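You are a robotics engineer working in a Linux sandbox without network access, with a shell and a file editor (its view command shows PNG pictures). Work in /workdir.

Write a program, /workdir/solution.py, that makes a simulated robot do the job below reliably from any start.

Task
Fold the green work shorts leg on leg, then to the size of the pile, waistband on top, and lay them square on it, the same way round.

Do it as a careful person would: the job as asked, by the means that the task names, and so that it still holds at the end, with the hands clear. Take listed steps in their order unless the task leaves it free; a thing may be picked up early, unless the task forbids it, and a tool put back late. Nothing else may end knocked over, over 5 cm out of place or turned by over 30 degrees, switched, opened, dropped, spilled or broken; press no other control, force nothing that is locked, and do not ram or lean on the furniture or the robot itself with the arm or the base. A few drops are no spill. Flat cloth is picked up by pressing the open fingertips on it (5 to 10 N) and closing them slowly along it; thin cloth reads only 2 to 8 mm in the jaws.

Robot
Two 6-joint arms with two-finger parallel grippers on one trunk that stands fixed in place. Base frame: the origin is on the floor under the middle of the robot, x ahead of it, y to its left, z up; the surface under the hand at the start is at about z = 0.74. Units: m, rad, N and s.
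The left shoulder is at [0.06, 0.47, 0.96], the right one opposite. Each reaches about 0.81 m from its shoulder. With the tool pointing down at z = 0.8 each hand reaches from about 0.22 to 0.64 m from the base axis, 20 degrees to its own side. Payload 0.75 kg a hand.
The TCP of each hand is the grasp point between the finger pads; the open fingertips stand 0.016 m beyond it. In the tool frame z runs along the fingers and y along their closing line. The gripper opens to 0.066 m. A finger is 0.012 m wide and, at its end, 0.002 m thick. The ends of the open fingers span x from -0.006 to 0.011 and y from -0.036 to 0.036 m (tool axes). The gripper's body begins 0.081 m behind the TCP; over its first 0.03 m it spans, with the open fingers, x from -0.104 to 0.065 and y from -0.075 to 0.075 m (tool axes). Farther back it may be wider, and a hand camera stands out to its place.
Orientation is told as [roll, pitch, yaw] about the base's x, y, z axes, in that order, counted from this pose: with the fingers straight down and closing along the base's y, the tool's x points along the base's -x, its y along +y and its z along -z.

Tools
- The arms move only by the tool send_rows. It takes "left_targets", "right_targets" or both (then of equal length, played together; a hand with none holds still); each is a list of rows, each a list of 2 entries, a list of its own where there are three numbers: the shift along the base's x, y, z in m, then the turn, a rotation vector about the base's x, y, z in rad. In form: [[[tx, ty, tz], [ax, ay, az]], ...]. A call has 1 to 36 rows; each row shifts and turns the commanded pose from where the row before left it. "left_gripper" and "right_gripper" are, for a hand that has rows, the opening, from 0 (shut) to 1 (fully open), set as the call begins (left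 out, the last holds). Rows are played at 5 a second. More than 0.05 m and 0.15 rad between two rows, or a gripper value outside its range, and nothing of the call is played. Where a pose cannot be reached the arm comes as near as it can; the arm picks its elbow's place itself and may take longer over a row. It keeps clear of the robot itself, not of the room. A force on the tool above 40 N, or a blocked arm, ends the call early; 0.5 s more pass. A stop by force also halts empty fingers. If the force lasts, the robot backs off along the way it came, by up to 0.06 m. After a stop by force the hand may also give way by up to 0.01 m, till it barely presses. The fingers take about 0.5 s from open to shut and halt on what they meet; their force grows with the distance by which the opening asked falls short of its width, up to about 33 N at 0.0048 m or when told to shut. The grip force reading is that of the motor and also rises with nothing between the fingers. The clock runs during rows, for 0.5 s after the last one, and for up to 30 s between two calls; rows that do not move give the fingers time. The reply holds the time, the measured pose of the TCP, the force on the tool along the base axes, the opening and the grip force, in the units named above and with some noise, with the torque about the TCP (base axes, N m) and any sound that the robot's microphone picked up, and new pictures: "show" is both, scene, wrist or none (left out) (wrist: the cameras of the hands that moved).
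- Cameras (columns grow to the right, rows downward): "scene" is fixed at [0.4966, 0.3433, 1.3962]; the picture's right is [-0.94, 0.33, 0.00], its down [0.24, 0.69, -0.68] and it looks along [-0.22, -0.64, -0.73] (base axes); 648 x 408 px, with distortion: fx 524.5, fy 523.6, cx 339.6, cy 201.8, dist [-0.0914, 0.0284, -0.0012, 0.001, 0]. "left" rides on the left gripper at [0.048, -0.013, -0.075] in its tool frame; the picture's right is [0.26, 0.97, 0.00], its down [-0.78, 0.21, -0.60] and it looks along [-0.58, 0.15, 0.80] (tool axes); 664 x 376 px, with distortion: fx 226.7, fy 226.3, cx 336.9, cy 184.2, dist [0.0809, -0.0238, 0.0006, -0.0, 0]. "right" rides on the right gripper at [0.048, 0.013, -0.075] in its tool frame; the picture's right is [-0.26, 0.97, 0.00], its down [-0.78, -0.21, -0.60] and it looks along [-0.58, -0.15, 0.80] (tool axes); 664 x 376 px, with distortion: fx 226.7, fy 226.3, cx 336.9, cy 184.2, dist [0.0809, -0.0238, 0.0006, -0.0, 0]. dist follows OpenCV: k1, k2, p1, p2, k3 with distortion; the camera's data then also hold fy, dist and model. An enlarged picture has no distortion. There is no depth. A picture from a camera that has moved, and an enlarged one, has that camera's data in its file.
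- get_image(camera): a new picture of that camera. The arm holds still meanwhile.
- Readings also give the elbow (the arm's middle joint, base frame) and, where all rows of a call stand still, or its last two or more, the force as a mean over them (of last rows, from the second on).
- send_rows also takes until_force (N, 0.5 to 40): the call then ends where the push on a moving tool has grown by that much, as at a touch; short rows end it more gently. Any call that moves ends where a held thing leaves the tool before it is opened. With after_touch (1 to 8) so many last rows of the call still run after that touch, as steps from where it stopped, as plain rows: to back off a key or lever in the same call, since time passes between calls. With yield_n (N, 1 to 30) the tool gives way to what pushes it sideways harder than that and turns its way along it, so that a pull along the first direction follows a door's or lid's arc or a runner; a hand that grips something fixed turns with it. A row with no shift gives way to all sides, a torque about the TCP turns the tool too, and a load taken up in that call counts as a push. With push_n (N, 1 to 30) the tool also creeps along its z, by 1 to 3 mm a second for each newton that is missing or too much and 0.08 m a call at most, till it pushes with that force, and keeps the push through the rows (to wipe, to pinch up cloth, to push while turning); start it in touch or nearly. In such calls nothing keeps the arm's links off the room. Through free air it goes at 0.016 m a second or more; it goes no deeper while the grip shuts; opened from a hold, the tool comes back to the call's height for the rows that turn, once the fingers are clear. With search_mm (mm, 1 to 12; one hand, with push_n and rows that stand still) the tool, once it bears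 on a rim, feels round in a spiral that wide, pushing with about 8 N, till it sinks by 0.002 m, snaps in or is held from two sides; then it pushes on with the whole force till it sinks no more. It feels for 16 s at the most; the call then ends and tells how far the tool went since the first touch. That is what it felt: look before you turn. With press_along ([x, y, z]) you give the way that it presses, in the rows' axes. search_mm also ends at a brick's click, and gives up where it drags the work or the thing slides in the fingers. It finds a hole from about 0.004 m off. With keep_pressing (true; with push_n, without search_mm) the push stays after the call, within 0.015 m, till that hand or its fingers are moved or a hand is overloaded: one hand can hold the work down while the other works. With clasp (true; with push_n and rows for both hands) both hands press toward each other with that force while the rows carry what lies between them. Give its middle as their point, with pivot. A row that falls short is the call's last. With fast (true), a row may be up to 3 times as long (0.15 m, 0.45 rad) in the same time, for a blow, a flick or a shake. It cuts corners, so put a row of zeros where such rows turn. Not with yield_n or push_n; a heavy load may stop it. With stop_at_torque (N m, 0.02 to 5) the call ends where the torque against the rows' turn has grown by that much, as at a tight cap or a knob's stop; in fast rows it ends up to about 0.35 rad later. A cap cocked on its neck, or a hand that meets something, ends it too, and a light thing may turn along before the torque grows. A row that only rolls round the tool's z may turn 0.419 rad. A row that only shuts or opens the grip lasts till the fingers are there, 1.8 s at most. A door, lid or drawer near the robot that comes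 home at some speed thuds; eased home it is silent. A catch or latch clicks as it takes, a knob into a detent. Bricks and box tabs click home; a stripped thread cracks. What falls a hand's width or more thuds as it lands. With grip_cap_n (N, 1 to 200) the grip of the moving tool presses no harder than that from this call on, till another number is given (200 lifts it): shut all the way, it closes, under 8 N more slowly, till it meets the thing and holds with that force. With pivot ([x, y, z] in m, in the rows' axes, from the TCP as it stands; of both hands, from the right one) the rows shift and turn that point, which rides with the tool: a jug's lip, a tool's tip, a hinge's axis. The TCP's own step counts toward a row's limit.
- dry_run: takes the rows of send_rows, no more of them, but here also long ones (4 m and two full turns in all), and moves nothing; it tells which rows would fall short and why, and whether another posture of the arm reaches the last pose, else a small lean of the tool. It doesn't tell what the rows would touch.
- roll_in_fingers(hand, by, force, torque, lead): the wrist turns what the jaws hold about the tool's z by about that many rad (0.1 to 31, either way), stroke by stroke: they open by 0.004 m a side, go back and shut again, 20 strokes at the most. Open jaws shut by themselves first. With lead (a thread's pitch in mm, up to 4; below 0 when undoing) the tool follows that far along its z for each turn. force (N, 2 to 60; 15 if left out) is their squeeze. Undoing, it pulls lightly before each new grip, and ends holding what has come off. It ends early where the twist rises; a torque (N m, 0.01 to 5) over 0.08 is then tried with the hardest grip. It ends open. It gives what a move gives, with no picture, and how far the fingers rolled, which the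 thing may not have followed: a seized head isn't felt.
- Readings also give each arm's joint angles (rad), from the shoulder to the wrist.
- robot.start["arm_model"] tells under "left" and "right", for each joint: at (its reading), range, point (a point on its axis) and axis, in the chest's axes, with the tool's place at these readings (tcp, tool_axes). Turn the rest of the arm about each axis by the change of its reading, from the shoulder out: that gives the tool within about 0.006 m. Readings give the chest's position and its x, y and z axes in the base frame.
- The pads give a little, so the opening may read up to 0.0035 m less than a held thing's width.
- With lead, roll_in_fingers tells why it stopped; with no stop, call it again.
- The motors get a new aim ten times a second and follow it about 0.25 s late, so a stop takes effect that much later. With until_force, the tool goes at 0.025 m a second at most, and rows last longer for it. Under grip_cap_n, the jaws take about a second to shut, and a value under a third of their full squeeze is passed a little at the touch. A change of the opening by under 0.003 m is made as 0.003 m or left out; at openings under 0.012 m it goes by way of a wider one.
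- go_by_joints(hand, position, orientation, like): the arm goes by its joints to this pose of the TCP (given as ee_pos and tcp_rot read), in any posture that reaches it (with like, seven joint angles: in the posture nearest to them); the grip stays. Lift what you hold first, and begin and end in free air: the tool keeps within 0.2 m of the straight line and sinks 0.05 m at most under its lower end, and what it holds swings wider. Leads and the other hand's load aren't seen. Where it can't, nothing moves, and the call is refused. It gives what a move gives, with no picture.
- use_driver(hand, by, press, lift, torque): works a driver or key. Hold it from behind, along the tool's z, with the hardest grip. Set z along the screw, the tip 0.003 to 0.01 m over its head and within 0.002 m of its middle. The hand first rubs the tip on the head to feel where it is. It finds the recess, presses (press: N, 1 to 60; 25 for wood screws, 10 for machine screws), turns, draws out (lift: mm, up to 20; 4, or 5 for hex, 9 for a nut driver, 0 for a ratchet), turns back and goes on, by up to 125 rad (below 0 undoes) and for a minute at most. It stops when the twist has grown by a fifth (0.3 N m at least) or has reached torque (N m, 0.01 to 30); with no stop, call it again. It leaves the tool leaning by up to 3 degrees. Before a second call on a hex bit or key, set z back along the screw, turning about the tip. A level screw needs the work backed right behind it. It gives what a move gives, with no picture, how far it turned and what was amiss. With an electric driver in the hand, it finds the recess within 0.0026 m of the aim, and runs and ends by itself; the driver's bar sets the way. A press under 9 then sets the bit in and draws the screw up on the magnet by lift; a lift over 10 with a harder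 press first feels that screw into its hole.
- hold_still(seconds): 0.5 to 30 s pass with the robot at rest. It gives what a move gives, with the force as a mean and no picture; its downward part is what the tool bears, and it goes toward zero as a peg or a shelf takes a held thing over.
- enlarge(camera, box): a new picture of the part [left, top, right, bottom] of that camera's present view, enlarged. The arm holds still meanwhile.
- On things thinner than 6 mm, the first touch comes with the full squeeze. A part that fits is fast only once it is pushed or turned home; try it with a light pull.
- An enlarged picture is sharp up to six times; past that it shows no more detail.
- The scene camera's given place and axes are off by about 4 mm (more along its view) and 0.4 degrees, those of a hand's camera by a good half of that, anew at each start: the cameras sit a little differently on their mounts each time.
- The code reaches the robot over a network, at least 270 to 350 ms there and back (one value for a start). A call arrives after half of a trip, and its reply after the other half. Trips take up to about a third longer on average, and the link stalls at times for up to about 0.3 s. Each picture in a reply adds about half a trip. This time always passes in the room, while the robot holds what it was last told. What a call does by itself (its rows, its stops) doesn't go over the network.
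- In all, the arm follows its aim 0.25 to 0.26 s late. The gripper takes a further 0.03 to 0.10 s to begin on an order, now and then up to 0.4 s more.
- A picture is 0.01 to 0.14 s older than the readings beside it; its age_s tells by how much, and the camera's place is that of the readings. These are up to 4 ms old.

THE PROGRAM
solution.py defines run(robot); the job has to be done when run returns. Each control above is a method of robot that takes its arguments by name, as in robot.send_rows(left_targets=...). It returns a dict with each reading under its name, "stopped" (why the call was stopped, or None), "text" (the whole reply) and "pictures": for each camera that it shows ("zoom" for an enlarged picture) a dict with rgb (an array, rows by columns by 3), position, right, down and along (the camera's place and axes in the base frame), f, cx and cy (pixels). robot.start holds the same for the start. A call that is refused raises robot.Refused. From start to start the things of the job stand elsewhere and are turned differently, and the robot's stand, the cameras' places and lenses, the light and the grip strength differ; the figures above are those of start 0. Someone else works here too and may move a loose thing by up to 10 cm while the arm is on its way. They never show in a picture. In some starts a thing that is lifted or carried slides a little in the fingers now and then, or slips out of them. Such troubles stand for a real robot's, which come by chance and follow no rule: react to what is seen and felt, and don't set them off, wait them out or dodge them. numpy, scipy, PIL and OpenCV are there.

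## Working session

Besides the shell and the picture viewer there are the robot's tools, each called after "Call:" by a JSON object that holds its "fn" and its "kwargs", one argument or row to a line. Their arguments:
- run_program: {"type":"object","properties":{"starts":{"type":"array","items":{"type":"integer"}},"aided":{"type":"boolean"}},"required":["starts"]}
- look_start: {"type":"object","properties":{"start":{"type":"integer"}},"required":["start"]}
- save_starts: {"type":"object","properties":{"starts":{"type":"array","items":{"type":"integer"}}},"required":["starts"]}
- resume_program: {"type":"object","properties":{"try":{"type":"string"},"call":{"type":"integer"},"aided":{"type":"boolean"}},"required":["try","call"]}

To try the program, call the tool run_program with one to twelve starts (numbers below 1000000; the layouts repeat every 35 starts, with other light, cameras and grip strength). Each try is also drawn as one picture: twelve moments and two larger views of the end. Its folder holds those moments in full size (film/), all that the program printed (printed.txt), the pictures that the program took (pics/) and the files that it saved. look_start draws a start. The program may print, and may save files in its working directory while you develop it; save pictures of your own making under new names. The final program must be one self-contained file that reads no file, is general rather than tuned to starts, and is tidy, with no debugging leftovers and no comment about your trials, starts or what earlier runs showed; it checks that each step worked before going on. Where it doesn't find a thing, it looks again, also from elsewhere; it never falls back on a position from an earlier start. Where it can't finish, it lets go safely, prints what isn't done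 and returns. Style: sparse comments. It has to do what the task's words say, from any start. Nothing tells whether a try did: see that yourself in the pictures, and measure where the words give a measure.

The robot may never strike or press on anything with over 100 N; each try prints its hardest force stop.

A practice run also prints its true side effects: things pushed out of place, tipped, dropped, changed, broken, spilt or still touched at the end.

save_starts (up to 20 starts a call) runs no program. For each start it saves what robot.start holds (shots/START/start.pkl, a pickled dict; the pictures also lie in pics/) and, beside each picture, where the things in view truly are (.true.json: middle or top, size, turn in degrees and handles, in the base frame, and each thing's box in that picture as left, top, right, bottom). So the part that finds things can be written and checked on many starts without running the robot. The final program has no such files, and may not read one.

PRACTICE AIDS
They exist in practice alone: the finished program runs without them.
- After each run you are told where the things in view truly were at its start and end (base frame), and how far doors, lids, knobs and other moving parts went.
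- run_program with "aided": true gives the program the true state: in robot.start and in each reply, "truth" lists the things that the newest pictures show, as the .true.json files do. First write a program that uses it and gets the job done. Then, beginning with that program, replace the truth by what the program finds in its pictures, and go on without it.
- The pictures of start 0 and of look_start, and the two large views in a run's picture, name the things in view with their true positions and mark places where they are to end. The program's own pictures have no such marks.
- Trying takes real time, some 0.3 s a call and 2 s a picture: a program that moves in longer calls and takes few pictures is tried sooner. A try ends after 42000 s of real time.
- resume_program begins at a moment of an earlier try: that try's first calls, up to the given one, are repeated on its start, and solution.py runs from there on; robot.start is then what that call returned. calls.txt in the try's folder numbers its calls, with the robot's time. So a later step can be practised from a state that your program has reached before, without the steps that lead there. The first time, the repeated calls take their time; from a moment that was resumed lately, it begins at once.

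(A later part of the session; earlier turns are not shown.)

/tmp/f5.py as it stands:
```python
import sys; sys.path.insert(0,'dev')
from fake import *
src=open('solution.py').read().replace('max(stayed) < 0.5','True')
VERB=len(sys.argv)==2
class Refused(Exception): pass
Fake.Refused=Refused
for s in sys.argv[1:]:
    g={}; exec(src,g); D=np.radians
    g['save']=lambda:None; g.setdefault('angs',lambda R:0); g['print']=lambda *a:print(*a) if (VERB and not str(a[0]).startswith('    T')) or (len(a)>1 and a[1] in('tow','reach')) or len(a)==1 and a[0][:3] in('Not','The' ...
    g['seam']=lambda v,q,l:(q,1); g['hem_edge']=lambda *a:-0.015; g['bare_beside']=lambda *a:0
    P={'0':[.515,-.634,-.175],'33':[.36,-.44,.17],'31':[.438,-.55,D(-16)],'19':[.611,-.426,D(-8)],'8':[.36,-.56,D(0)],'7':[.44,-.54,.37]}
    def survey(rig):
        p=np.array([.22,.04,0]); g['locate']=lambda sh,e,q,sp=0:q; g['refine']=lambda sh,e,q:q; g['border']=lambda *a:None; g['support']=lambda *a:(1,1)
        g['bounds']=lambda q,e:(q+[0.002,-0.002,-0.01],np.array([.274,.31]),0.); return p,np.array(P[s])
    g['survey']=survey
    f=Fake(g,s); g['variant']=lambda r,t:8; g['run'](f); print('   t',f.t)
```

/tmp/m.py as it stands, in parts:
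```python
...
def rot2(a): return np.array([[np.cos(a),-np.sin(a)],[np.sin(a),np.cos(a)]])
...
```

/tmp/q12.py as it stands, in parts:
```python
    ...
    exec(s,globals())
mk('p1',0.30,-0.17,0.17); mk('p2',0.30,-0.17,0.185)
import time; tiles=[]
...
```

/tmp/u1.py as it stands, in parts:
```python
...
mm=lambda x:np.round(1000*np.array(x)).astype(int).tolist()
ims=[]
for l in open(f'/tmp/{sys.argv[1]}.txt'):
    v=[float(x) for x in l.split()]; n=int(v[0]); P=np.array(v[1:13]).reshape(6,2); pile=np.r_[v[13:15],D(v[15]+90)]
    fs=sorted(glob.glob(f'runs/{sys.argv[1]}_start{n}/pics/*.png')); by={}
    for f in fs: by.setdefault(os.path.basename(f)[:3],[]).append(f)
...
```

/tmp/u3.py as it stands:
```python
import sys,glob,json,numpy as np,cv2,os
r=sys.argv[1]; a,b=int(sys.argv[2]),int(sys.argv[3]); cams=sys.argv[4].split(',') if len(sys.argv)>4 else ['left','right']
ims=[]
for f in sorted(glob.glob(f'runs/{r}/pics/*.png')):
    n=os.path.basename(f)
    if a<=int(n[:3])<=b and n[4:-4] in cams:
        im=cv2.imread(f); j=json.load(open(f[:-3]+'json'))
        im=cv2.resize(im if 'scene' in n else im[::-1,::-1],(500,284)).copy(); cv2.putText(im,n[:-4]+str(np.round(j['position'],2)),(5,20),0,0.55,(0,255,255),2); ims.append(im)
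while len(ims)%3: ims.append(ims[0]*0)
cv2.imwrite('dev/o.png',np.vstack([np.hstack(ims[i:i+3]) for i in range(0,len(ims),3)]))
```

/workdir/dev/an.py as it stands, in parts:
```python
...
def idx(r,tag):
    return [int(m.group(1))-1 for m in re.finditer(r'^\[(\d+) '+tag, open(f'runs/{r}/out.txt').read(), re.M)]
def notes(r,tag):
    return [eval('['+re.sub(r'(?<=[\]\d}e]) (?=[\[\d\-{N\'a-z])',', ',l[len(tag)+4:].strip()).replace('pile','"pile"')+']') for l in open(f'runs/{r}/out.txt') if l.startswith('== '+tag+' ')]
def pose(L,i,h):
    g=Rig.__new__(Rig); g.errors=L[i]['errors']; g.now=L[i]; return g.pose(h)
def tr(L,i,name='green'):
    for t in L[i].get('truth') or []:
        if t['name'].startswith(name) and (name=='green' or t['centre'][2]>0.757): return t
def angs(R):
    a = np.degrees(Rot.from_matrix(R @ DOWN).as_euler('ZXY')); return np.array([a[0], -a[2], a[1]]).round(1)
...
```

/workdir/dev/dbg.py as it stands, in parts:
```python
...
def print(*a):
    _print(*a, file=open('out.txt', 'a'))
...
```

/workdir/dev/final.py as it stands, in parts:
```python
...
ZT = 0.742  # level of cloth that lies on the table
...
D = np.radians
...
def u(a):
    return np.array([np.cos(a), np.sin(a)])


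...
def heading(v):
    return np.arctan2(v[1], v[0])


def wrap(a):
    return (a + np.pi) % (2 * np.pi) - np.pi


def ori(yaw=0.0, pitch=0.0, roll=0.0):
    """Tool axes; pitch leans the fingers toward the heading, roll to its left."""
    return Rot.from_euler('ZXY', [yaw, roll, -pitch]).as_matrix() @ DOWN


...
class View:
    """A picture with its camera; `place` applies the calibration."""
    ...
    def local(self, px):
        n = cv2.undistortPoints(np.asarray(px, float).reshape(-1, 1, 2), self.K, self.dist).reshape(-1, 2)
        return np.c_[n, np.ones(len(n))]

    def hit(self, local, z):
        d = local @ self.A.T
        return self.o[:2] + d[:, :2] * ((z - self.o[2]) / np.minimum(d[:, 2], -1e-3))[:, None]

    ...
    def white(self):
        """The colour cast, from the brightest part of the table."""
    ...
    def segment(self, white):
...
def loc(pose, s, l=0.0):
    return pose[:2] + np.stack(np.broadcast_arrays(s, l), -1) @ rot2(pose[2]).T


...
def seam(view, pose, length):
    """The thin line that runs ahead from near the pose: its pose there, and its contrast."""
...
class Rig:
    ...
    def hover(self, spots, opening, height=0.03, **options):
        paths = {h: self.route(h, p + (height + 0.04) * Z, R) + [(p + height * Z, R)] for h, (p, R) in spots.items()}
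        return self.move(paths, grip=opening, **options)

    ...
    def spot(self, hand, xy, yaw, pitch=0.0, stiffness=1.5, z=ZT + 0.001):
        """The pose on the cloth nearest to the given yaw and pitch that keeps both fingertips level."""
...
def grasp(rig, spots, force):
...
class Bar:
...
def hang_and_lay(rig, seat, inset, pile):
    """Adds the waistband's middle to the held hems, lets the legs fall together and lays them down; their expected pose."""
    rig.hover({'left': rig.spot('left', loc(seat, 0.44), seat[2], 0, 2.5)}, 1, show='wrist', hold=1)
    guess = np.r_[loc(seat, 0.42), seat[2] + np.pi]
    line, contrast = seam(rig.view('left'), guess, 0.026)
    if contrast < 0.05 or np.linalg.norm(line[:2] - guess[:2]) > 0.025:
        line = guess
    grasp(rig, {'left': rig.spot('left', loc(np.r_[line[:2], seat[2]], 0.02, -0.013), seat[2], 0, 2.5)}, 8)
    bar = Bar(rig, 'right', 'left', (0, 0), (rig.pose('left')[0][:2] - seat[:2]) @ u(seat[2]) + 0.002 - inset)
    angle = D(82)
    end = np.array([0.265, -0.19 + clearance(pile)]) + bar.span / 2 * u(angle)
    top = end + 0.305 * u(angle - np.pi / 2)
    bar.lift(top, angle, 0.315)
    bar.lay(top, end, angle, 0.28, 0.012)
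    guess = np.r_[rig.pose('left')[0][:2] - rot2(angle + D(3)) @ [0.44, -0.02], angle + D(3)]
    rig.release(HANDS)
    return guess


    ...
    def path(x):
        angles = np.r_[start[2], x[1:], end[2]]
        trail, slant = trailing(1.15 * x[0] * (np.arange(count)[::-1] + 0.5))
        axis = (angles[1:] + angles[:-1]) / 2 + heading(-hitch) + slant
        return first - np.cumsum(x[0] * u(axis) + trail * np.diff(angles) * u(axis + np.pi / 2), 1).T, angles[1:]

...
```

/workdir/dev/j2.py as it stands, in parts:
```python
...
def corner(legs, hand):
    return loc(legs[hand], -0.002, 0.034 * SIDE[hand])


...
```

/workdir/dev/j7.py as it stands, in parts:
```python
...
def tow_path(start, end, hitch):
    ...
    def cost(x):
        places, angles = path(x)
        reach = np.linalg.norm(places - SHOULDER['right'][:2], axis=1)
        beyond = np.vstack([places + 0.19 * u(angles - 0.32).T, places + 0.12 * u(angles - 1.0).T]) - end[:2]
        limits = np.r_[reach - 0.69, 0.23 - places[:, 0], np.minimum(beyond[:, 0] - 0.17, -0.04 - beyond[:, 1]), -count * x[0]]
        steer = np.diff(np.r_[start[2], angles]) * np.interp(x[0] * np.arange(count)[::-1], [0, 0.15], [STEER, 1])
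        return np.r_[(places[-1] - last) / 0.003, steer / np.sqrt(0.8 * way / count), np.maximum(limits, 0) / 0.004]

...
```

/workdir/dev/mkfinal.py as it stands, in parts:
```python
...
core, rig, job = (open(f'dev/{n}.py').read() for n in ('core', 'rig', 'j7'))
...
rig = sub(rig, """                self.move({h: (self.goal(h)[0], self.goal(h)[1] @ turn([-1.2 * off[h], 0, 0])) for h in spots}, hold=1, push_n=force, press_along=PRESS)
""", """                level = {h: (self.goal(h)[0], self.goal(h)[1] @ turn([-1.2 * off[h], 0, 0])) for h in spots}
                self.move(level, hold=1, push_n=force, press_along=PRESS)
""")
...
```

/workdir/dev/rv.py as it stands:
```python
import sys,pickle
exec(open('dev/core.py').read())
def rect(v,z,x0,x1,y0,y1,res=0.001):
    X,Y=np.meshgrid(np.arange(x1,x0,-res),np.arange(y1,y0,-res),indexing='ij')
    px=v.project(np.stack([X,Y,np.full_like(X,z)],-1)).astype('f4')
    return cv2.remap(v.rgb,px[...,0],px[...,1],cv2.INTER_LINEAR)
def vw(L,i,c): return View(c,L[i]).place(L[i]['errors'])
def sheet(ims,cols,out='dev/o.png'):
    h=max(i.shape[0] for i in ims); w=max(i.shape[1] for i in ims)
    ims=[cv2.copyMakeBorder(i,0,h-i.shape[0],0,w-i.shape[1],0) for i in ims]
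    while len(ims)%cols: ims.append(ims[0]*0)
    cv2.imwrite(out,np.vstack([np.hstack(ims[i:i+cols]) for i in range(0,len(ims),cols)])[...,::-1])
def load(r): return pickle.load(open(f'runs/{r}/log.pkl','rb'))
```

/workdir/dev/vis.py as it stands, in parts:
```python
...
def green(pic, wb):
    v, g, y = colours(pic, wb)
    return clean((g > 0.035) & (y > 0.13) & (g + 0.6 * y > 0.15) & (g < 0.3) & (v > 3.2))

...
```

View /workdir/dev/o.png

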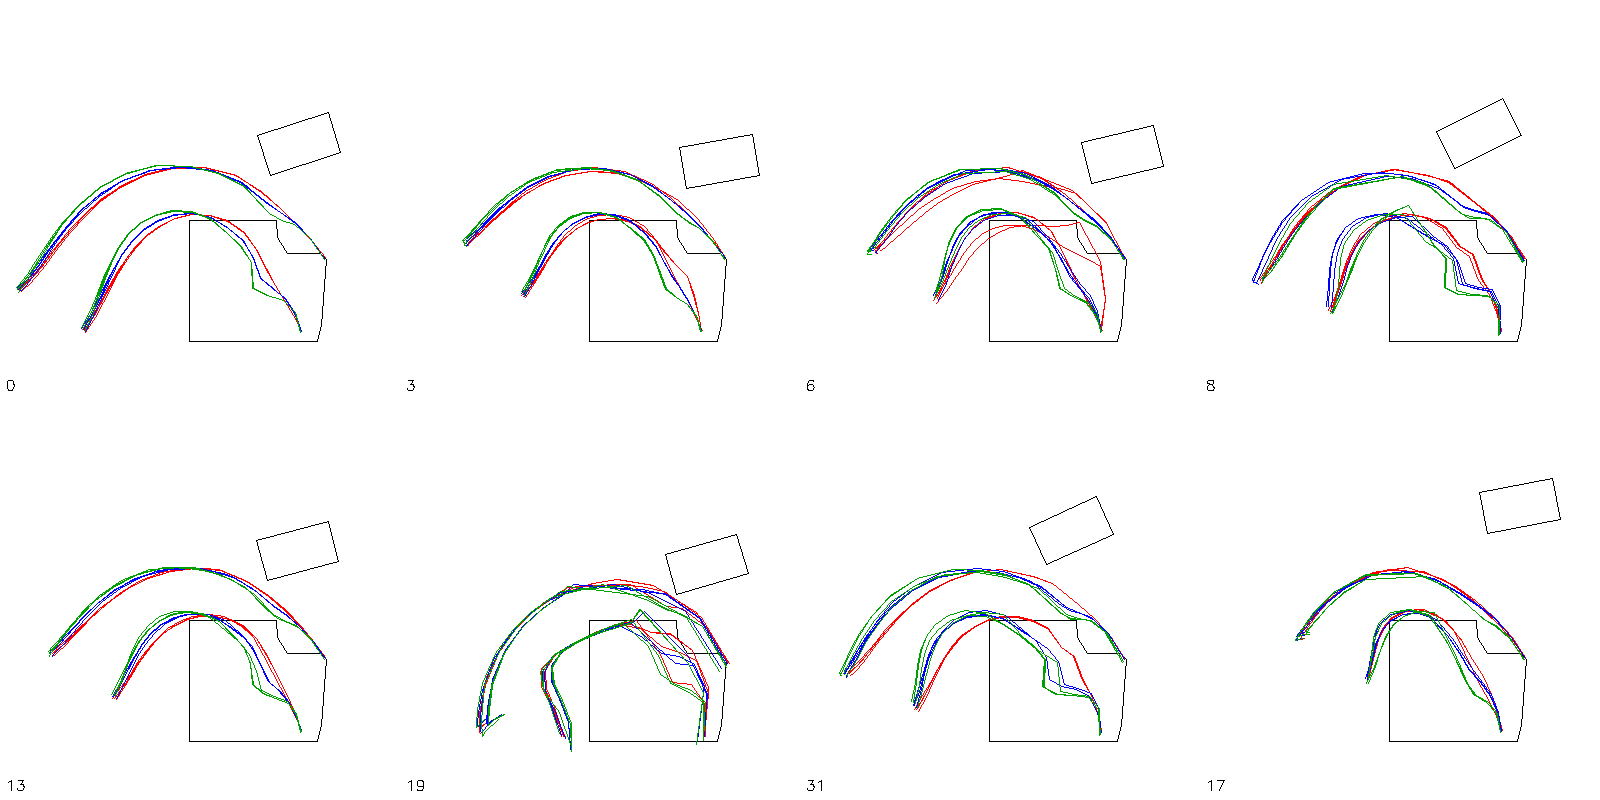

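```bash
cd /workdir; sed -i "s/mk('p1',0.30,-0.17,0.17); mk('p2',0.30,-0.17,0.185)/mk('p1',0.30,-0.17,0.15); mk('p2',0.30,-0.17,0.158)/" /tmp/q12.py; python3 /tmp/q12.py
```

```text
0 [ 0.52 -0.63 -0.17] [43. 48. -1. -5.] [42. 53. -0. -5.] [43. 53. -1. -5.]
3 [ 0.49 -0.53 -0.03] [31. 46. -1. -5.] [31. 53. -1. -5.] [31. 53. -1. -5.]
6 [ 0.48 -0.51 -0.09] [  5.  52.  -2. -24.] [44. 67. -1. -6.] [47. 67. -1. -5.]
8 [ 0.45 -0.53 -0.32] [ 32.  46.  -3. -15.] [ 37.  52.  -4. -10.] [ 37.  57.  -6. -23.]
13 [ 0.47 -0.55 -0.12] [21. 34. -1. -8.] [22. 39. -1. -5.] [25. 39. -1. -5.]
19 [ 0.61 -0.43 -0.15] [-33.  19. -19. -36.] [ 13.  21. -14. -22.] [ 13.  21. -14. -22.]
31 [ 0.44 -0.55 -0.29] [  4.  37.  -2. -21.] [37. 49. -2. -6.] [ 48.  55.  -3. -10.]
17 [ 0.47 -0.42 -0.05] [118. 150.  -2. -13.] [118. 150.  -2.  -7.] [116. 152.  -2. -11.]
```

View /workdir/dev/o.png

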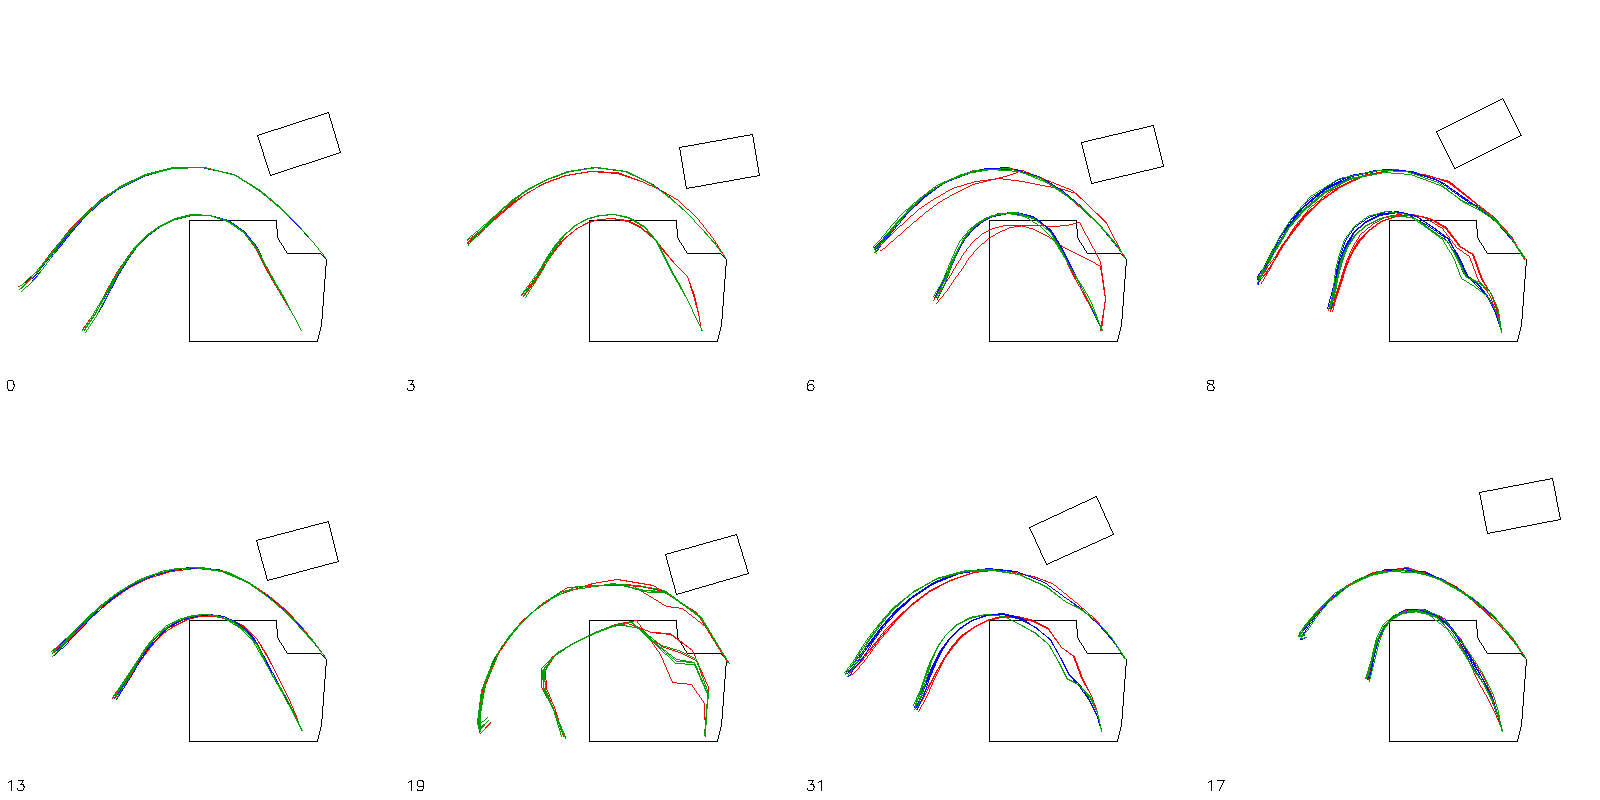

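```bash
cd /workdir; python3 - <<'EOF'
s=open('dev/j7.py').read()
old="""        beyond = np.vstack([places + 0.19 * u(angles - 0.32).T, places + 0.12 * u(angles - 1.0).T]) - end[:2]
        limits = np.r_[reach - 0.69, 0.23 - places[:, 0], np.minimum(beyond[:, 0] - 0.17, -0.04 - beyond[:, 1]), -count * x[0]]
"""
new="""        # Cloth and gripper keep out of the room beyond the pile's far corner.
        swept = np.vstack([places + r * u(angles - a).T for r, a in ((0.19, 0.32), (0.125, 0.75), (0.112, 1.3), (0.112, 1.8))])
        room = np.linalg.norm(swept - end[:2] - [0.3, -0.17], axis=1)
        limits = np.r_[reach - 0.69, 0.23 - places[:, 0], 0.15 - room, -count * x[0]]
"""
assert old in s; open('dev/j7.py','w').write(s.replace(old,new))
EOF
ls runs/027_start1059/pics/*.png | xargs -n1 basename | tr '\n' ' '; python3 /tmp/u3.py 027_start1059 44 69 left,scene
```

```text
000_left.png 000_right.png 000_scene.png 001_left.png 001_right.png 001_scene.png 002_right.png 002_scene.png 003_left.png 014_left.png 014_right.png 014_scene.png 022_right.png 033_right.png 035_left.png 046_left.png 046_right.png 046_scene.png 047_left.png 047_right.png 047_scene.png 050_left.png 050_right.png 050_scene.png 051_left.png 051_right.png 051_scene.png 052_left.png 052_right.png 052_scene.png 063_left.png 063_right.png 063_scene.png 064_left.png 064_right.png 064_scene.png 067_left.png 067_scene.png 068_right.png 069_left.png 069_scene.png 070_right.png 071_left.png 071_right.png 072_left.png 072_right.png 074_left.png 074_right.png 075_left.png 075_right.png 079_left.png 079_right.png 079_scene.png 080_left.png 080_right.png 080_scene.png 
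```

View /workdir/dev/o.png

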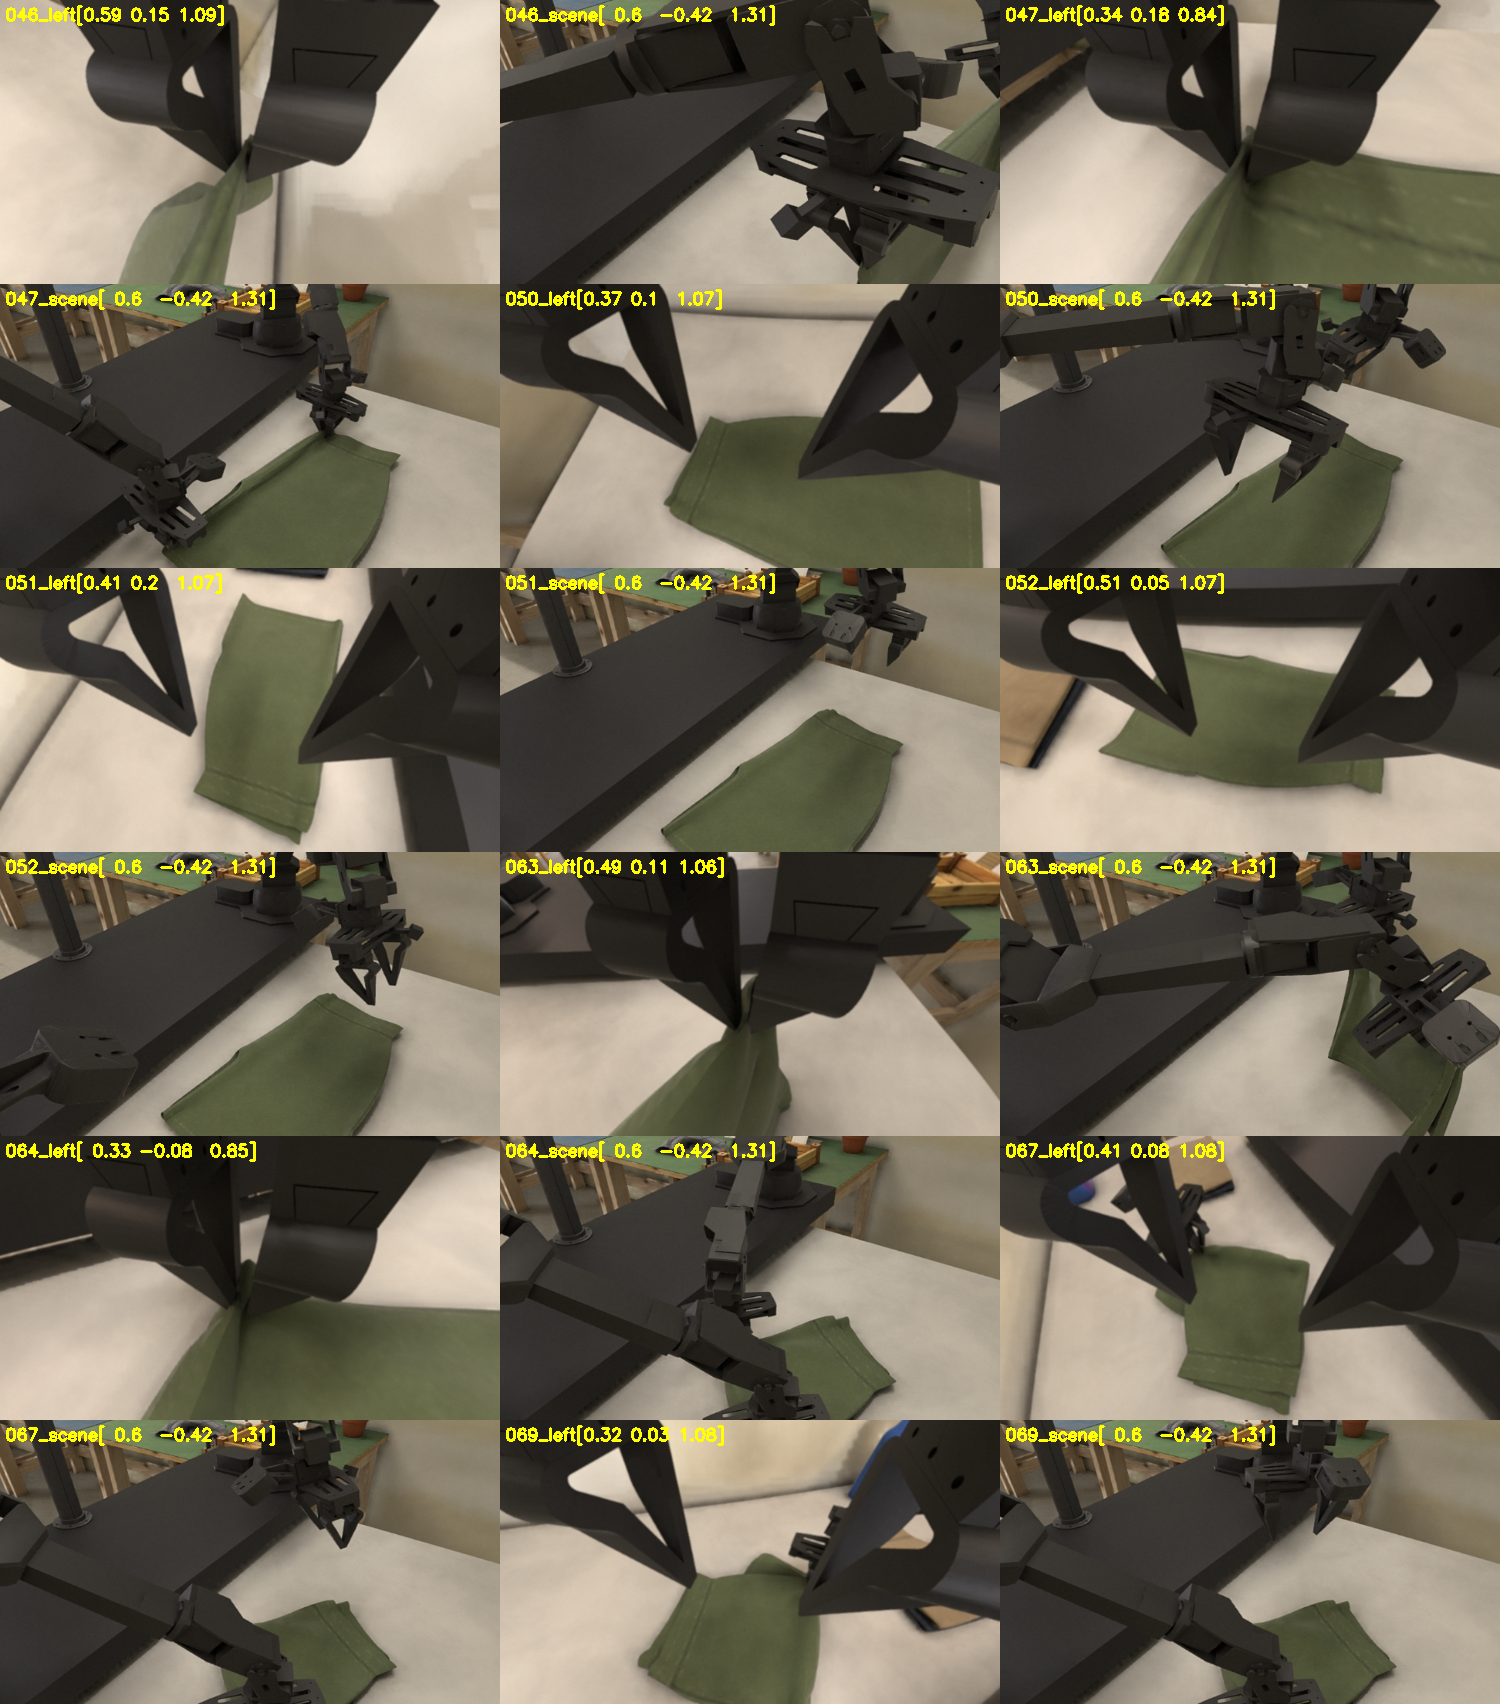

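```bash
cd /workdir; cat > /tmp/u5.py <<'EOF'
src=open('/tmp/u1.py').read(); exec(src[:src.index('ims=[]')])
ims=[]
for l in open(f'/tmp/{sys.argv[1]}.txt'):
    v=[float(x) for x in l.split()]; n=int(v[0]); P=np.array(v[1:13]).reshape(6,2); pile=np.r_[v[13:15],D(v[15]+90)]
    fs=sorted(glob.glob(f'runs/{sys.argv[1]}_start{n}/pics/*.png')); by={}
    for f in fs: by.setdefault(os.path.basename(f)[:3],[]).append(f)
    ks=sorted(by); f=[by[k][0] for k in ks if len(by[k])==1 and by[k][0].endswith('left.png') and int(k)>20][0]
    im=np.array(Image.open(f).convert('RGB'))[::-1,::-1]; im=np.clip(im*(170/np.percentile(im[...,1],85)),0,255).astype('u1')[60:330,140:540].copy()
    q=(P-pile[:2])@rot2(pile[2])
    cv2.putText(im,f'{n} {mm(q[4]-q[3])}',(5,20),0,0.6,(255,255,0),2); ims.append(im)
sheet(ims,4)
EOF
python3 /tmp/u5.py 027
```

```text
(no output)
```

View /workdir/dev/o.png

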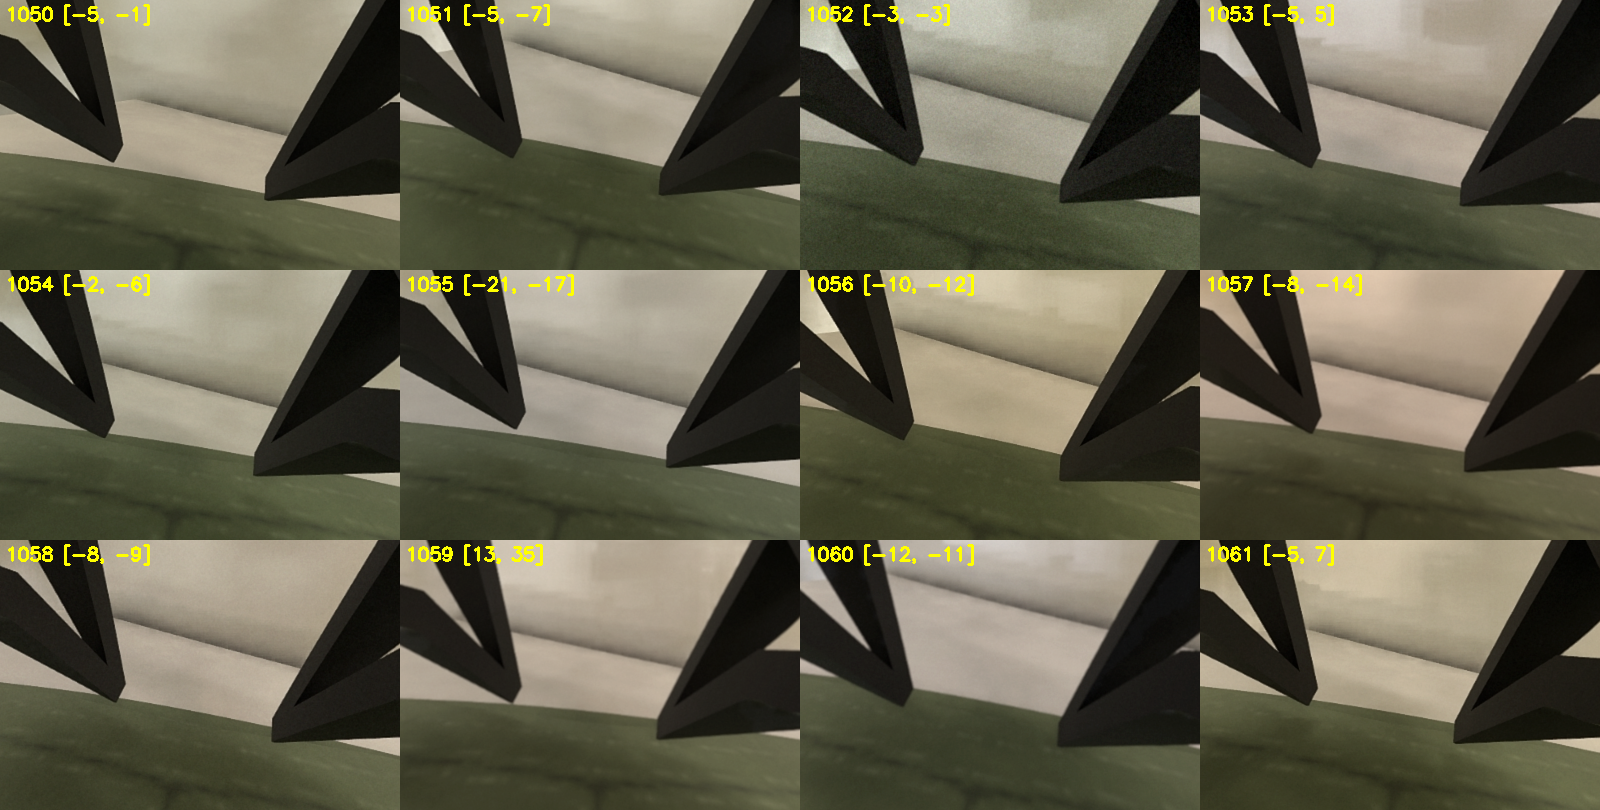

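```bash
cd /workdir; cat > /tmp/u6.py <<'EOF'
exec(open('dev/an.py').read())
import glob
mm=lambda x:np.round(1000*np.array(x)).astype(int).tolist()
rows=[]
for d in sorted(glob.glob('runs/02[2-58]_start*')):
    r=d[5:]
    try: L=load(r); N={a[0]:(i,a) for i,a in pickle.load(open(d+'/notes.pkl','rb'))}
    except Exception: continue
    if 'halved' not in N: continue
    i,w=N['waist']; i-=1; v=vw(L,i,'left').segment(View('left',next(x for x in L if 'left' in x['pictures'])).white())
    cols=np.arange(265,375); top=[np.nonzero(v.green[:,c])[0].max() for c in cols]; sl=np.degrees(np.arctan(np.polyfit(cols,top,1)[0]))
    p,R=pose(L,i,'left'); guess=np.array(w[1]); line=np.array(w[2])
    g=v.hit(v.local(np.c_[cols,top]),ZT); q=(g-guess[:2])@rot2(guess[2]); ea=np.degrees(np.arctan(-np.polyfit(q[:,1],q[:,0],1)[0]))
    t=tr(L,N['halved'][0]-1); hv=np.array(N['halved'][1][1]); oc=(np.array(t['own_corners'])[:,:2]-hv[:2])@rot2(hv[2])
    t0=tr(L,i); c=np.array(t0['own_corners']); ta=np.degrees(wrap(heading(c[3]-c[2])-np.pi/2-guess[2]-np.pi))
    j=idx(r,'stay<pinch'); j=[k for k in j if k>i][0]; p2,R2=pose(L,j,'left'); p3,R3=pose(L,j+3,'left')
    row=[sl,ea,ta,np.degrees(wrap(D(angs(R2)[0])-guess[2]-np.pi)),angs(R2)[1],angs(R)[2],angs(R2)[2],*np.degrees(L[i]['errors'][3:6]),*(1000*((p3[:2]-t0['neck'][:2])@rot2(guess[2]+np.pi))),w[3]*100,*(1000*(oc[3]-oc[2]))]
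    rows.append(row); print(r[:3],r[9:].rjust(3),np.round(row).astype(int))
A=np.array(rows); print('slope edge true yaw pitch roll0 roll e4 e5 e6 ps pl contrast ds dl'); print(A.mean(0).round(1)); print(A.std(0).round(1)); print(np.corrcoef(A.T)[-2:].round(2))
EOF
python3 /tmp/u6.py
```

```text
022   0 [ 10   1   0 -12  42   1   0  -2  -2  -2 -37 -21  11  -8   7]
022   1 [ 11   0   0  -4  26   0  -1   2   0   0 -41 -11  17 -10  -7]
022  11 [  8   1   1 -12  40   1   0  -2   1   0 -39 -27  13 -14   0]
022  17 [ 11   0   0  -4  32   1   0   1   1  -4 -39 -19  15 -13  -9]
022  19 [ 12   0   0  -7  36   0  -1   1  -1  -1 -39 -12  14 -13  -8]
022  28 [ 10   0   0  -8  36   1   0   0   0  -2 -39 -14  15 -16  -7]
022   3 [ 10   1   1  -8  40   1   0  -1   0  -2 -38 -21  11 -13  -6]
022  31 [ 10  -3   1 -16  42   0   0  -3   0   3 -33 -22  14  -5  28]
022   6 [ 11   0   0  -7  34   1  -1   3   2  -1 -35  -9  16 -14  -4]
022   7 [ 11   0  -1  -7  35   1   0   3   0  -1 -40 -11  13 -12  -4]
022   8 [ 11  -1   0  -6  35   1   0   2   2   0 -41 -13  16 -14 -11]
022   9 [  8   0   1 -15  44   1  -1  -3   0   2 -37 -21  11 -12   3]
023  35 [  9   0   0 -12  44   1   0  -2  -2  -2 -38 -23  13 -11  10]
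023  39 [  8  -1   1 -12  42   1   0   0   0   1 -38 -16  14 -14  -7]
023  43 [ 10   0   0  -7  33   1  -1   2   2   0 -42 -10  15 -13  -6]
023  44 [  9   0   0 -16  42   0   0  -3   0   1 -37 -22   8 -23  20]
023  48 [ 12   0  -1  -5  27   0  -1   1  -1   1 -42 -13  16  -9  -8]
023  51 [ 12   0   0  -5  31   1   0   1  -2   2 -41 -15  11 -13 -19]
023  54 [ 11  -1   1  -5  34   1  -1   1  -1   0 -41 -16  14 -17  -9]
023  57 [ 11   0   1  -4  26   1   0   0   0  -2 -37 -19  13 -12 -10]
023  58 [  9  -1   1 -11  41   0   0   0   0   1 -40 -12  12 -12   6]
023  61 [  9   1   1  -4  34   1   0  -3   0  -1 -38 -22  16 -19   6]
023  66 [ 10  -1   0 -13  42   1   0  -3   0   3 -37 -24  10 -30  14]
023  68 [ 12   0   0  -3  26   1  -1   6  -2   1 -39  -6  15 -12 -13]
024   0 [  8   0   0 -12  38   1   0  -2  -2  -2 -36 -20  16 -10   3]
024  13 [ 12   0   0  -2  28   1   0   1   0   1 -39 -16  17 -14 -15]
024  16 [ 12  -1   0  -5  29   0   0   1  -1   2 -38 -13  14 -12  -7]
024  19 [ 11   0  -1  -7  38   0   0   1  -1  -1 -39 -13  11 -13  -4]
024  22 [ 11   1   0  -2  28   0   0   0   0  -2 -40 -18  16 -12  -7]
024  23 [  9   0   1 -13  40   1   0   0   0   0 -36 -14  14 -13  -5]
024  26 [ 13  -3   1  -4  32   0   0  -3  -1  -1 -35 -21  17  -7  14]
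024  33 [ 14  -1   0  -5  26   1  -1   6  -1   1 -32  -8  15 -15  -8]
024   4 [  8  -1   0 -13  42   1  -1   0   1   1 -38 -15  16  -9   2]
024   7 [ 11   0   0  -6  36   1   0   3   0  -1 -39 -11  13  -9  -4]
024   8 [ 11  -1   0  -6  36   1   0   2   2   0 -41 -14  16 -12 -15]
024   9 [ 10   0   1 -15  46   1   0  -3   0   2 -37 -21  10 -13   8]
025 101 [  8   1   0 -15  43   0   0  -3   0   3 -39 -23   9 -12  20]
025 103 [ 14  -1   0  -4  26   0   0   6  -2   1 -37  -6  13  -9   3]
025  70 [ 10   1   0 -10  44   1   0  -2  -2  -2 -42 -21  12  -8  15]
025  75 [ 11  -1   1  -7  39   1   0   2  -2   0 -41 -13  14 -16  11]
025  77 [ 12   0   0  -7  35   0   0   2   0  -1 -41 -11  14  -9  -2]
025  78 [ 12  -1   0  -9  33   0  -1   2   2   0 -42 -12  14  -8   1]
025  81 [  9   0   1 -14  40   1   0  -2   1   1 -38 -23  13 -26   5]
025  83 [ 11   0   0  -4  28   1   0   1   0   2 -37 -15  15 -12 -12]
025  86 [ 11   0   0  -5  30   1   0   0  -2   2 -36 -11  15 -11  -3]
025  89 [ 10   0   0  -6  36   1   0   1  -1   0 -36 -16  16 -16  -5]
025  93 [ 10   0   1 -13  43   0   0   0   0   0 -39 -15  12 -15  -1]
025  98 [ 11  -1   0  -6  40   1   0   0   0  -2 -37 -17  16 -14  -3]
slope edge true yaw pitch roll0 roll e4 e5 e6 ps pl contrast ds dl
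[ 10.6  -0.3   0.1  -8.1  35.8   0.7  -0.4   0.3  -0.3   0.1 -38.4 -16.   13.7 -12.9  -0.9]
[1.5 0.9 0.5 4.1 6.  0.3 0.2 2.4 1.2 1.5 2.2 5.1 2.1 4.3 9.9]
[[ 0.26 -0.2  -0.16  0.19 -0.17 -0.23 -0.1   0.19 -0.18 -0.15 -0.06  0.28  0.29  1.   -0.05]
 [-0.42 -0.2   0.33 -0.67  0.6  -0.25  0.13 -0.62 -0.15  0.17  0.29 -0.53 -0.44 -0.05  1.  ]]
```

```bash
cd /workdir; python3 - <<'EOF'
s=open('dev/j7.py').read()
old="""    rig.hover({'left': rig.spot('left', loc(seat, 0.44), seat[2], 0, 2.5)}, 1, show='wrist', hold=1)
"""
new="""    tip, R = rig.spot('left', loc(seat, 0.44), seat[2], 0, 2.5)
    rig.hover({'left': (tip, R)}, 1, show='wrist', hold=1)
"""
assert old in s; s=s.replace(old,new)
old="""    grasp(rig, {'left': rig.spot('left', loc(np.r_[line[:2], seat[2]], 0.02, -0.013), seat[2], 0, 2.5)}, 8)
"""
new="""    # The pinched ridge runs the way the hand points, which at full reach is not along the seam.
    aside = -0.0185 - 0.04 * wrap(heading(R[:, 1]) - np.pi / 2 - seat[2])
    grasp(rig, {'left': rig.spot('left', loc(np.r_[line[:2], seat[2]], 0.02, aside), seat[2], 0, 2.5)}, 8)
"""
assert old in s; s=s.replace(old,new); open('dev/j7.py','w').write(s)
EOF
cat >> /tmp/u6.py <<'EOF'
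G=np.c_[np.ones(len(A)),A[:,3]]; c=np.linalg.lstsq(G,A[:,-1],rcond=None)[0]; print(c,(A[:,-1]-G@c).std())
print([round(float(np.degrees(wrap(heading(ori(0.4+y,0.7)[:,1])-np.pi/2-0.4))),1) for y in (0,-0.26)])
EOF
python3 /tmp/u6.py | tail -2; python3 dev/mkfinal.py && cp dev/final.py solution.py && python3 /tmp/f5.py 19 31 0 2>&1 | grep -v '!! hands' | tail -8; md5sum solution.py
```

```text
[-14.113  -1.621] 7.348226705080769
[0.0, -14.9]
Not done: laying the shorts neatly and square on the pile (they leave part of the pile bare).
   t 111.09999999999998
   !! right [ 0.49208258 -0.62976137  1.06274443] 0 [0.0038725  0.         0.         0.         0.00405312 0.
 0.         0.        ]
   !! right [ 0.49208258 -0.62976137  1.06274443] 0 [0.0038725  0.         0.         0.         0.00405312 0.
 0.         0.        ]
Not done: laying the shorts neatly and square on the pile (they leave part of the pile bare).
   t 111.69999999999997
f49cf13d4d50121fc6f4b6bd2226363d  solution.py
```

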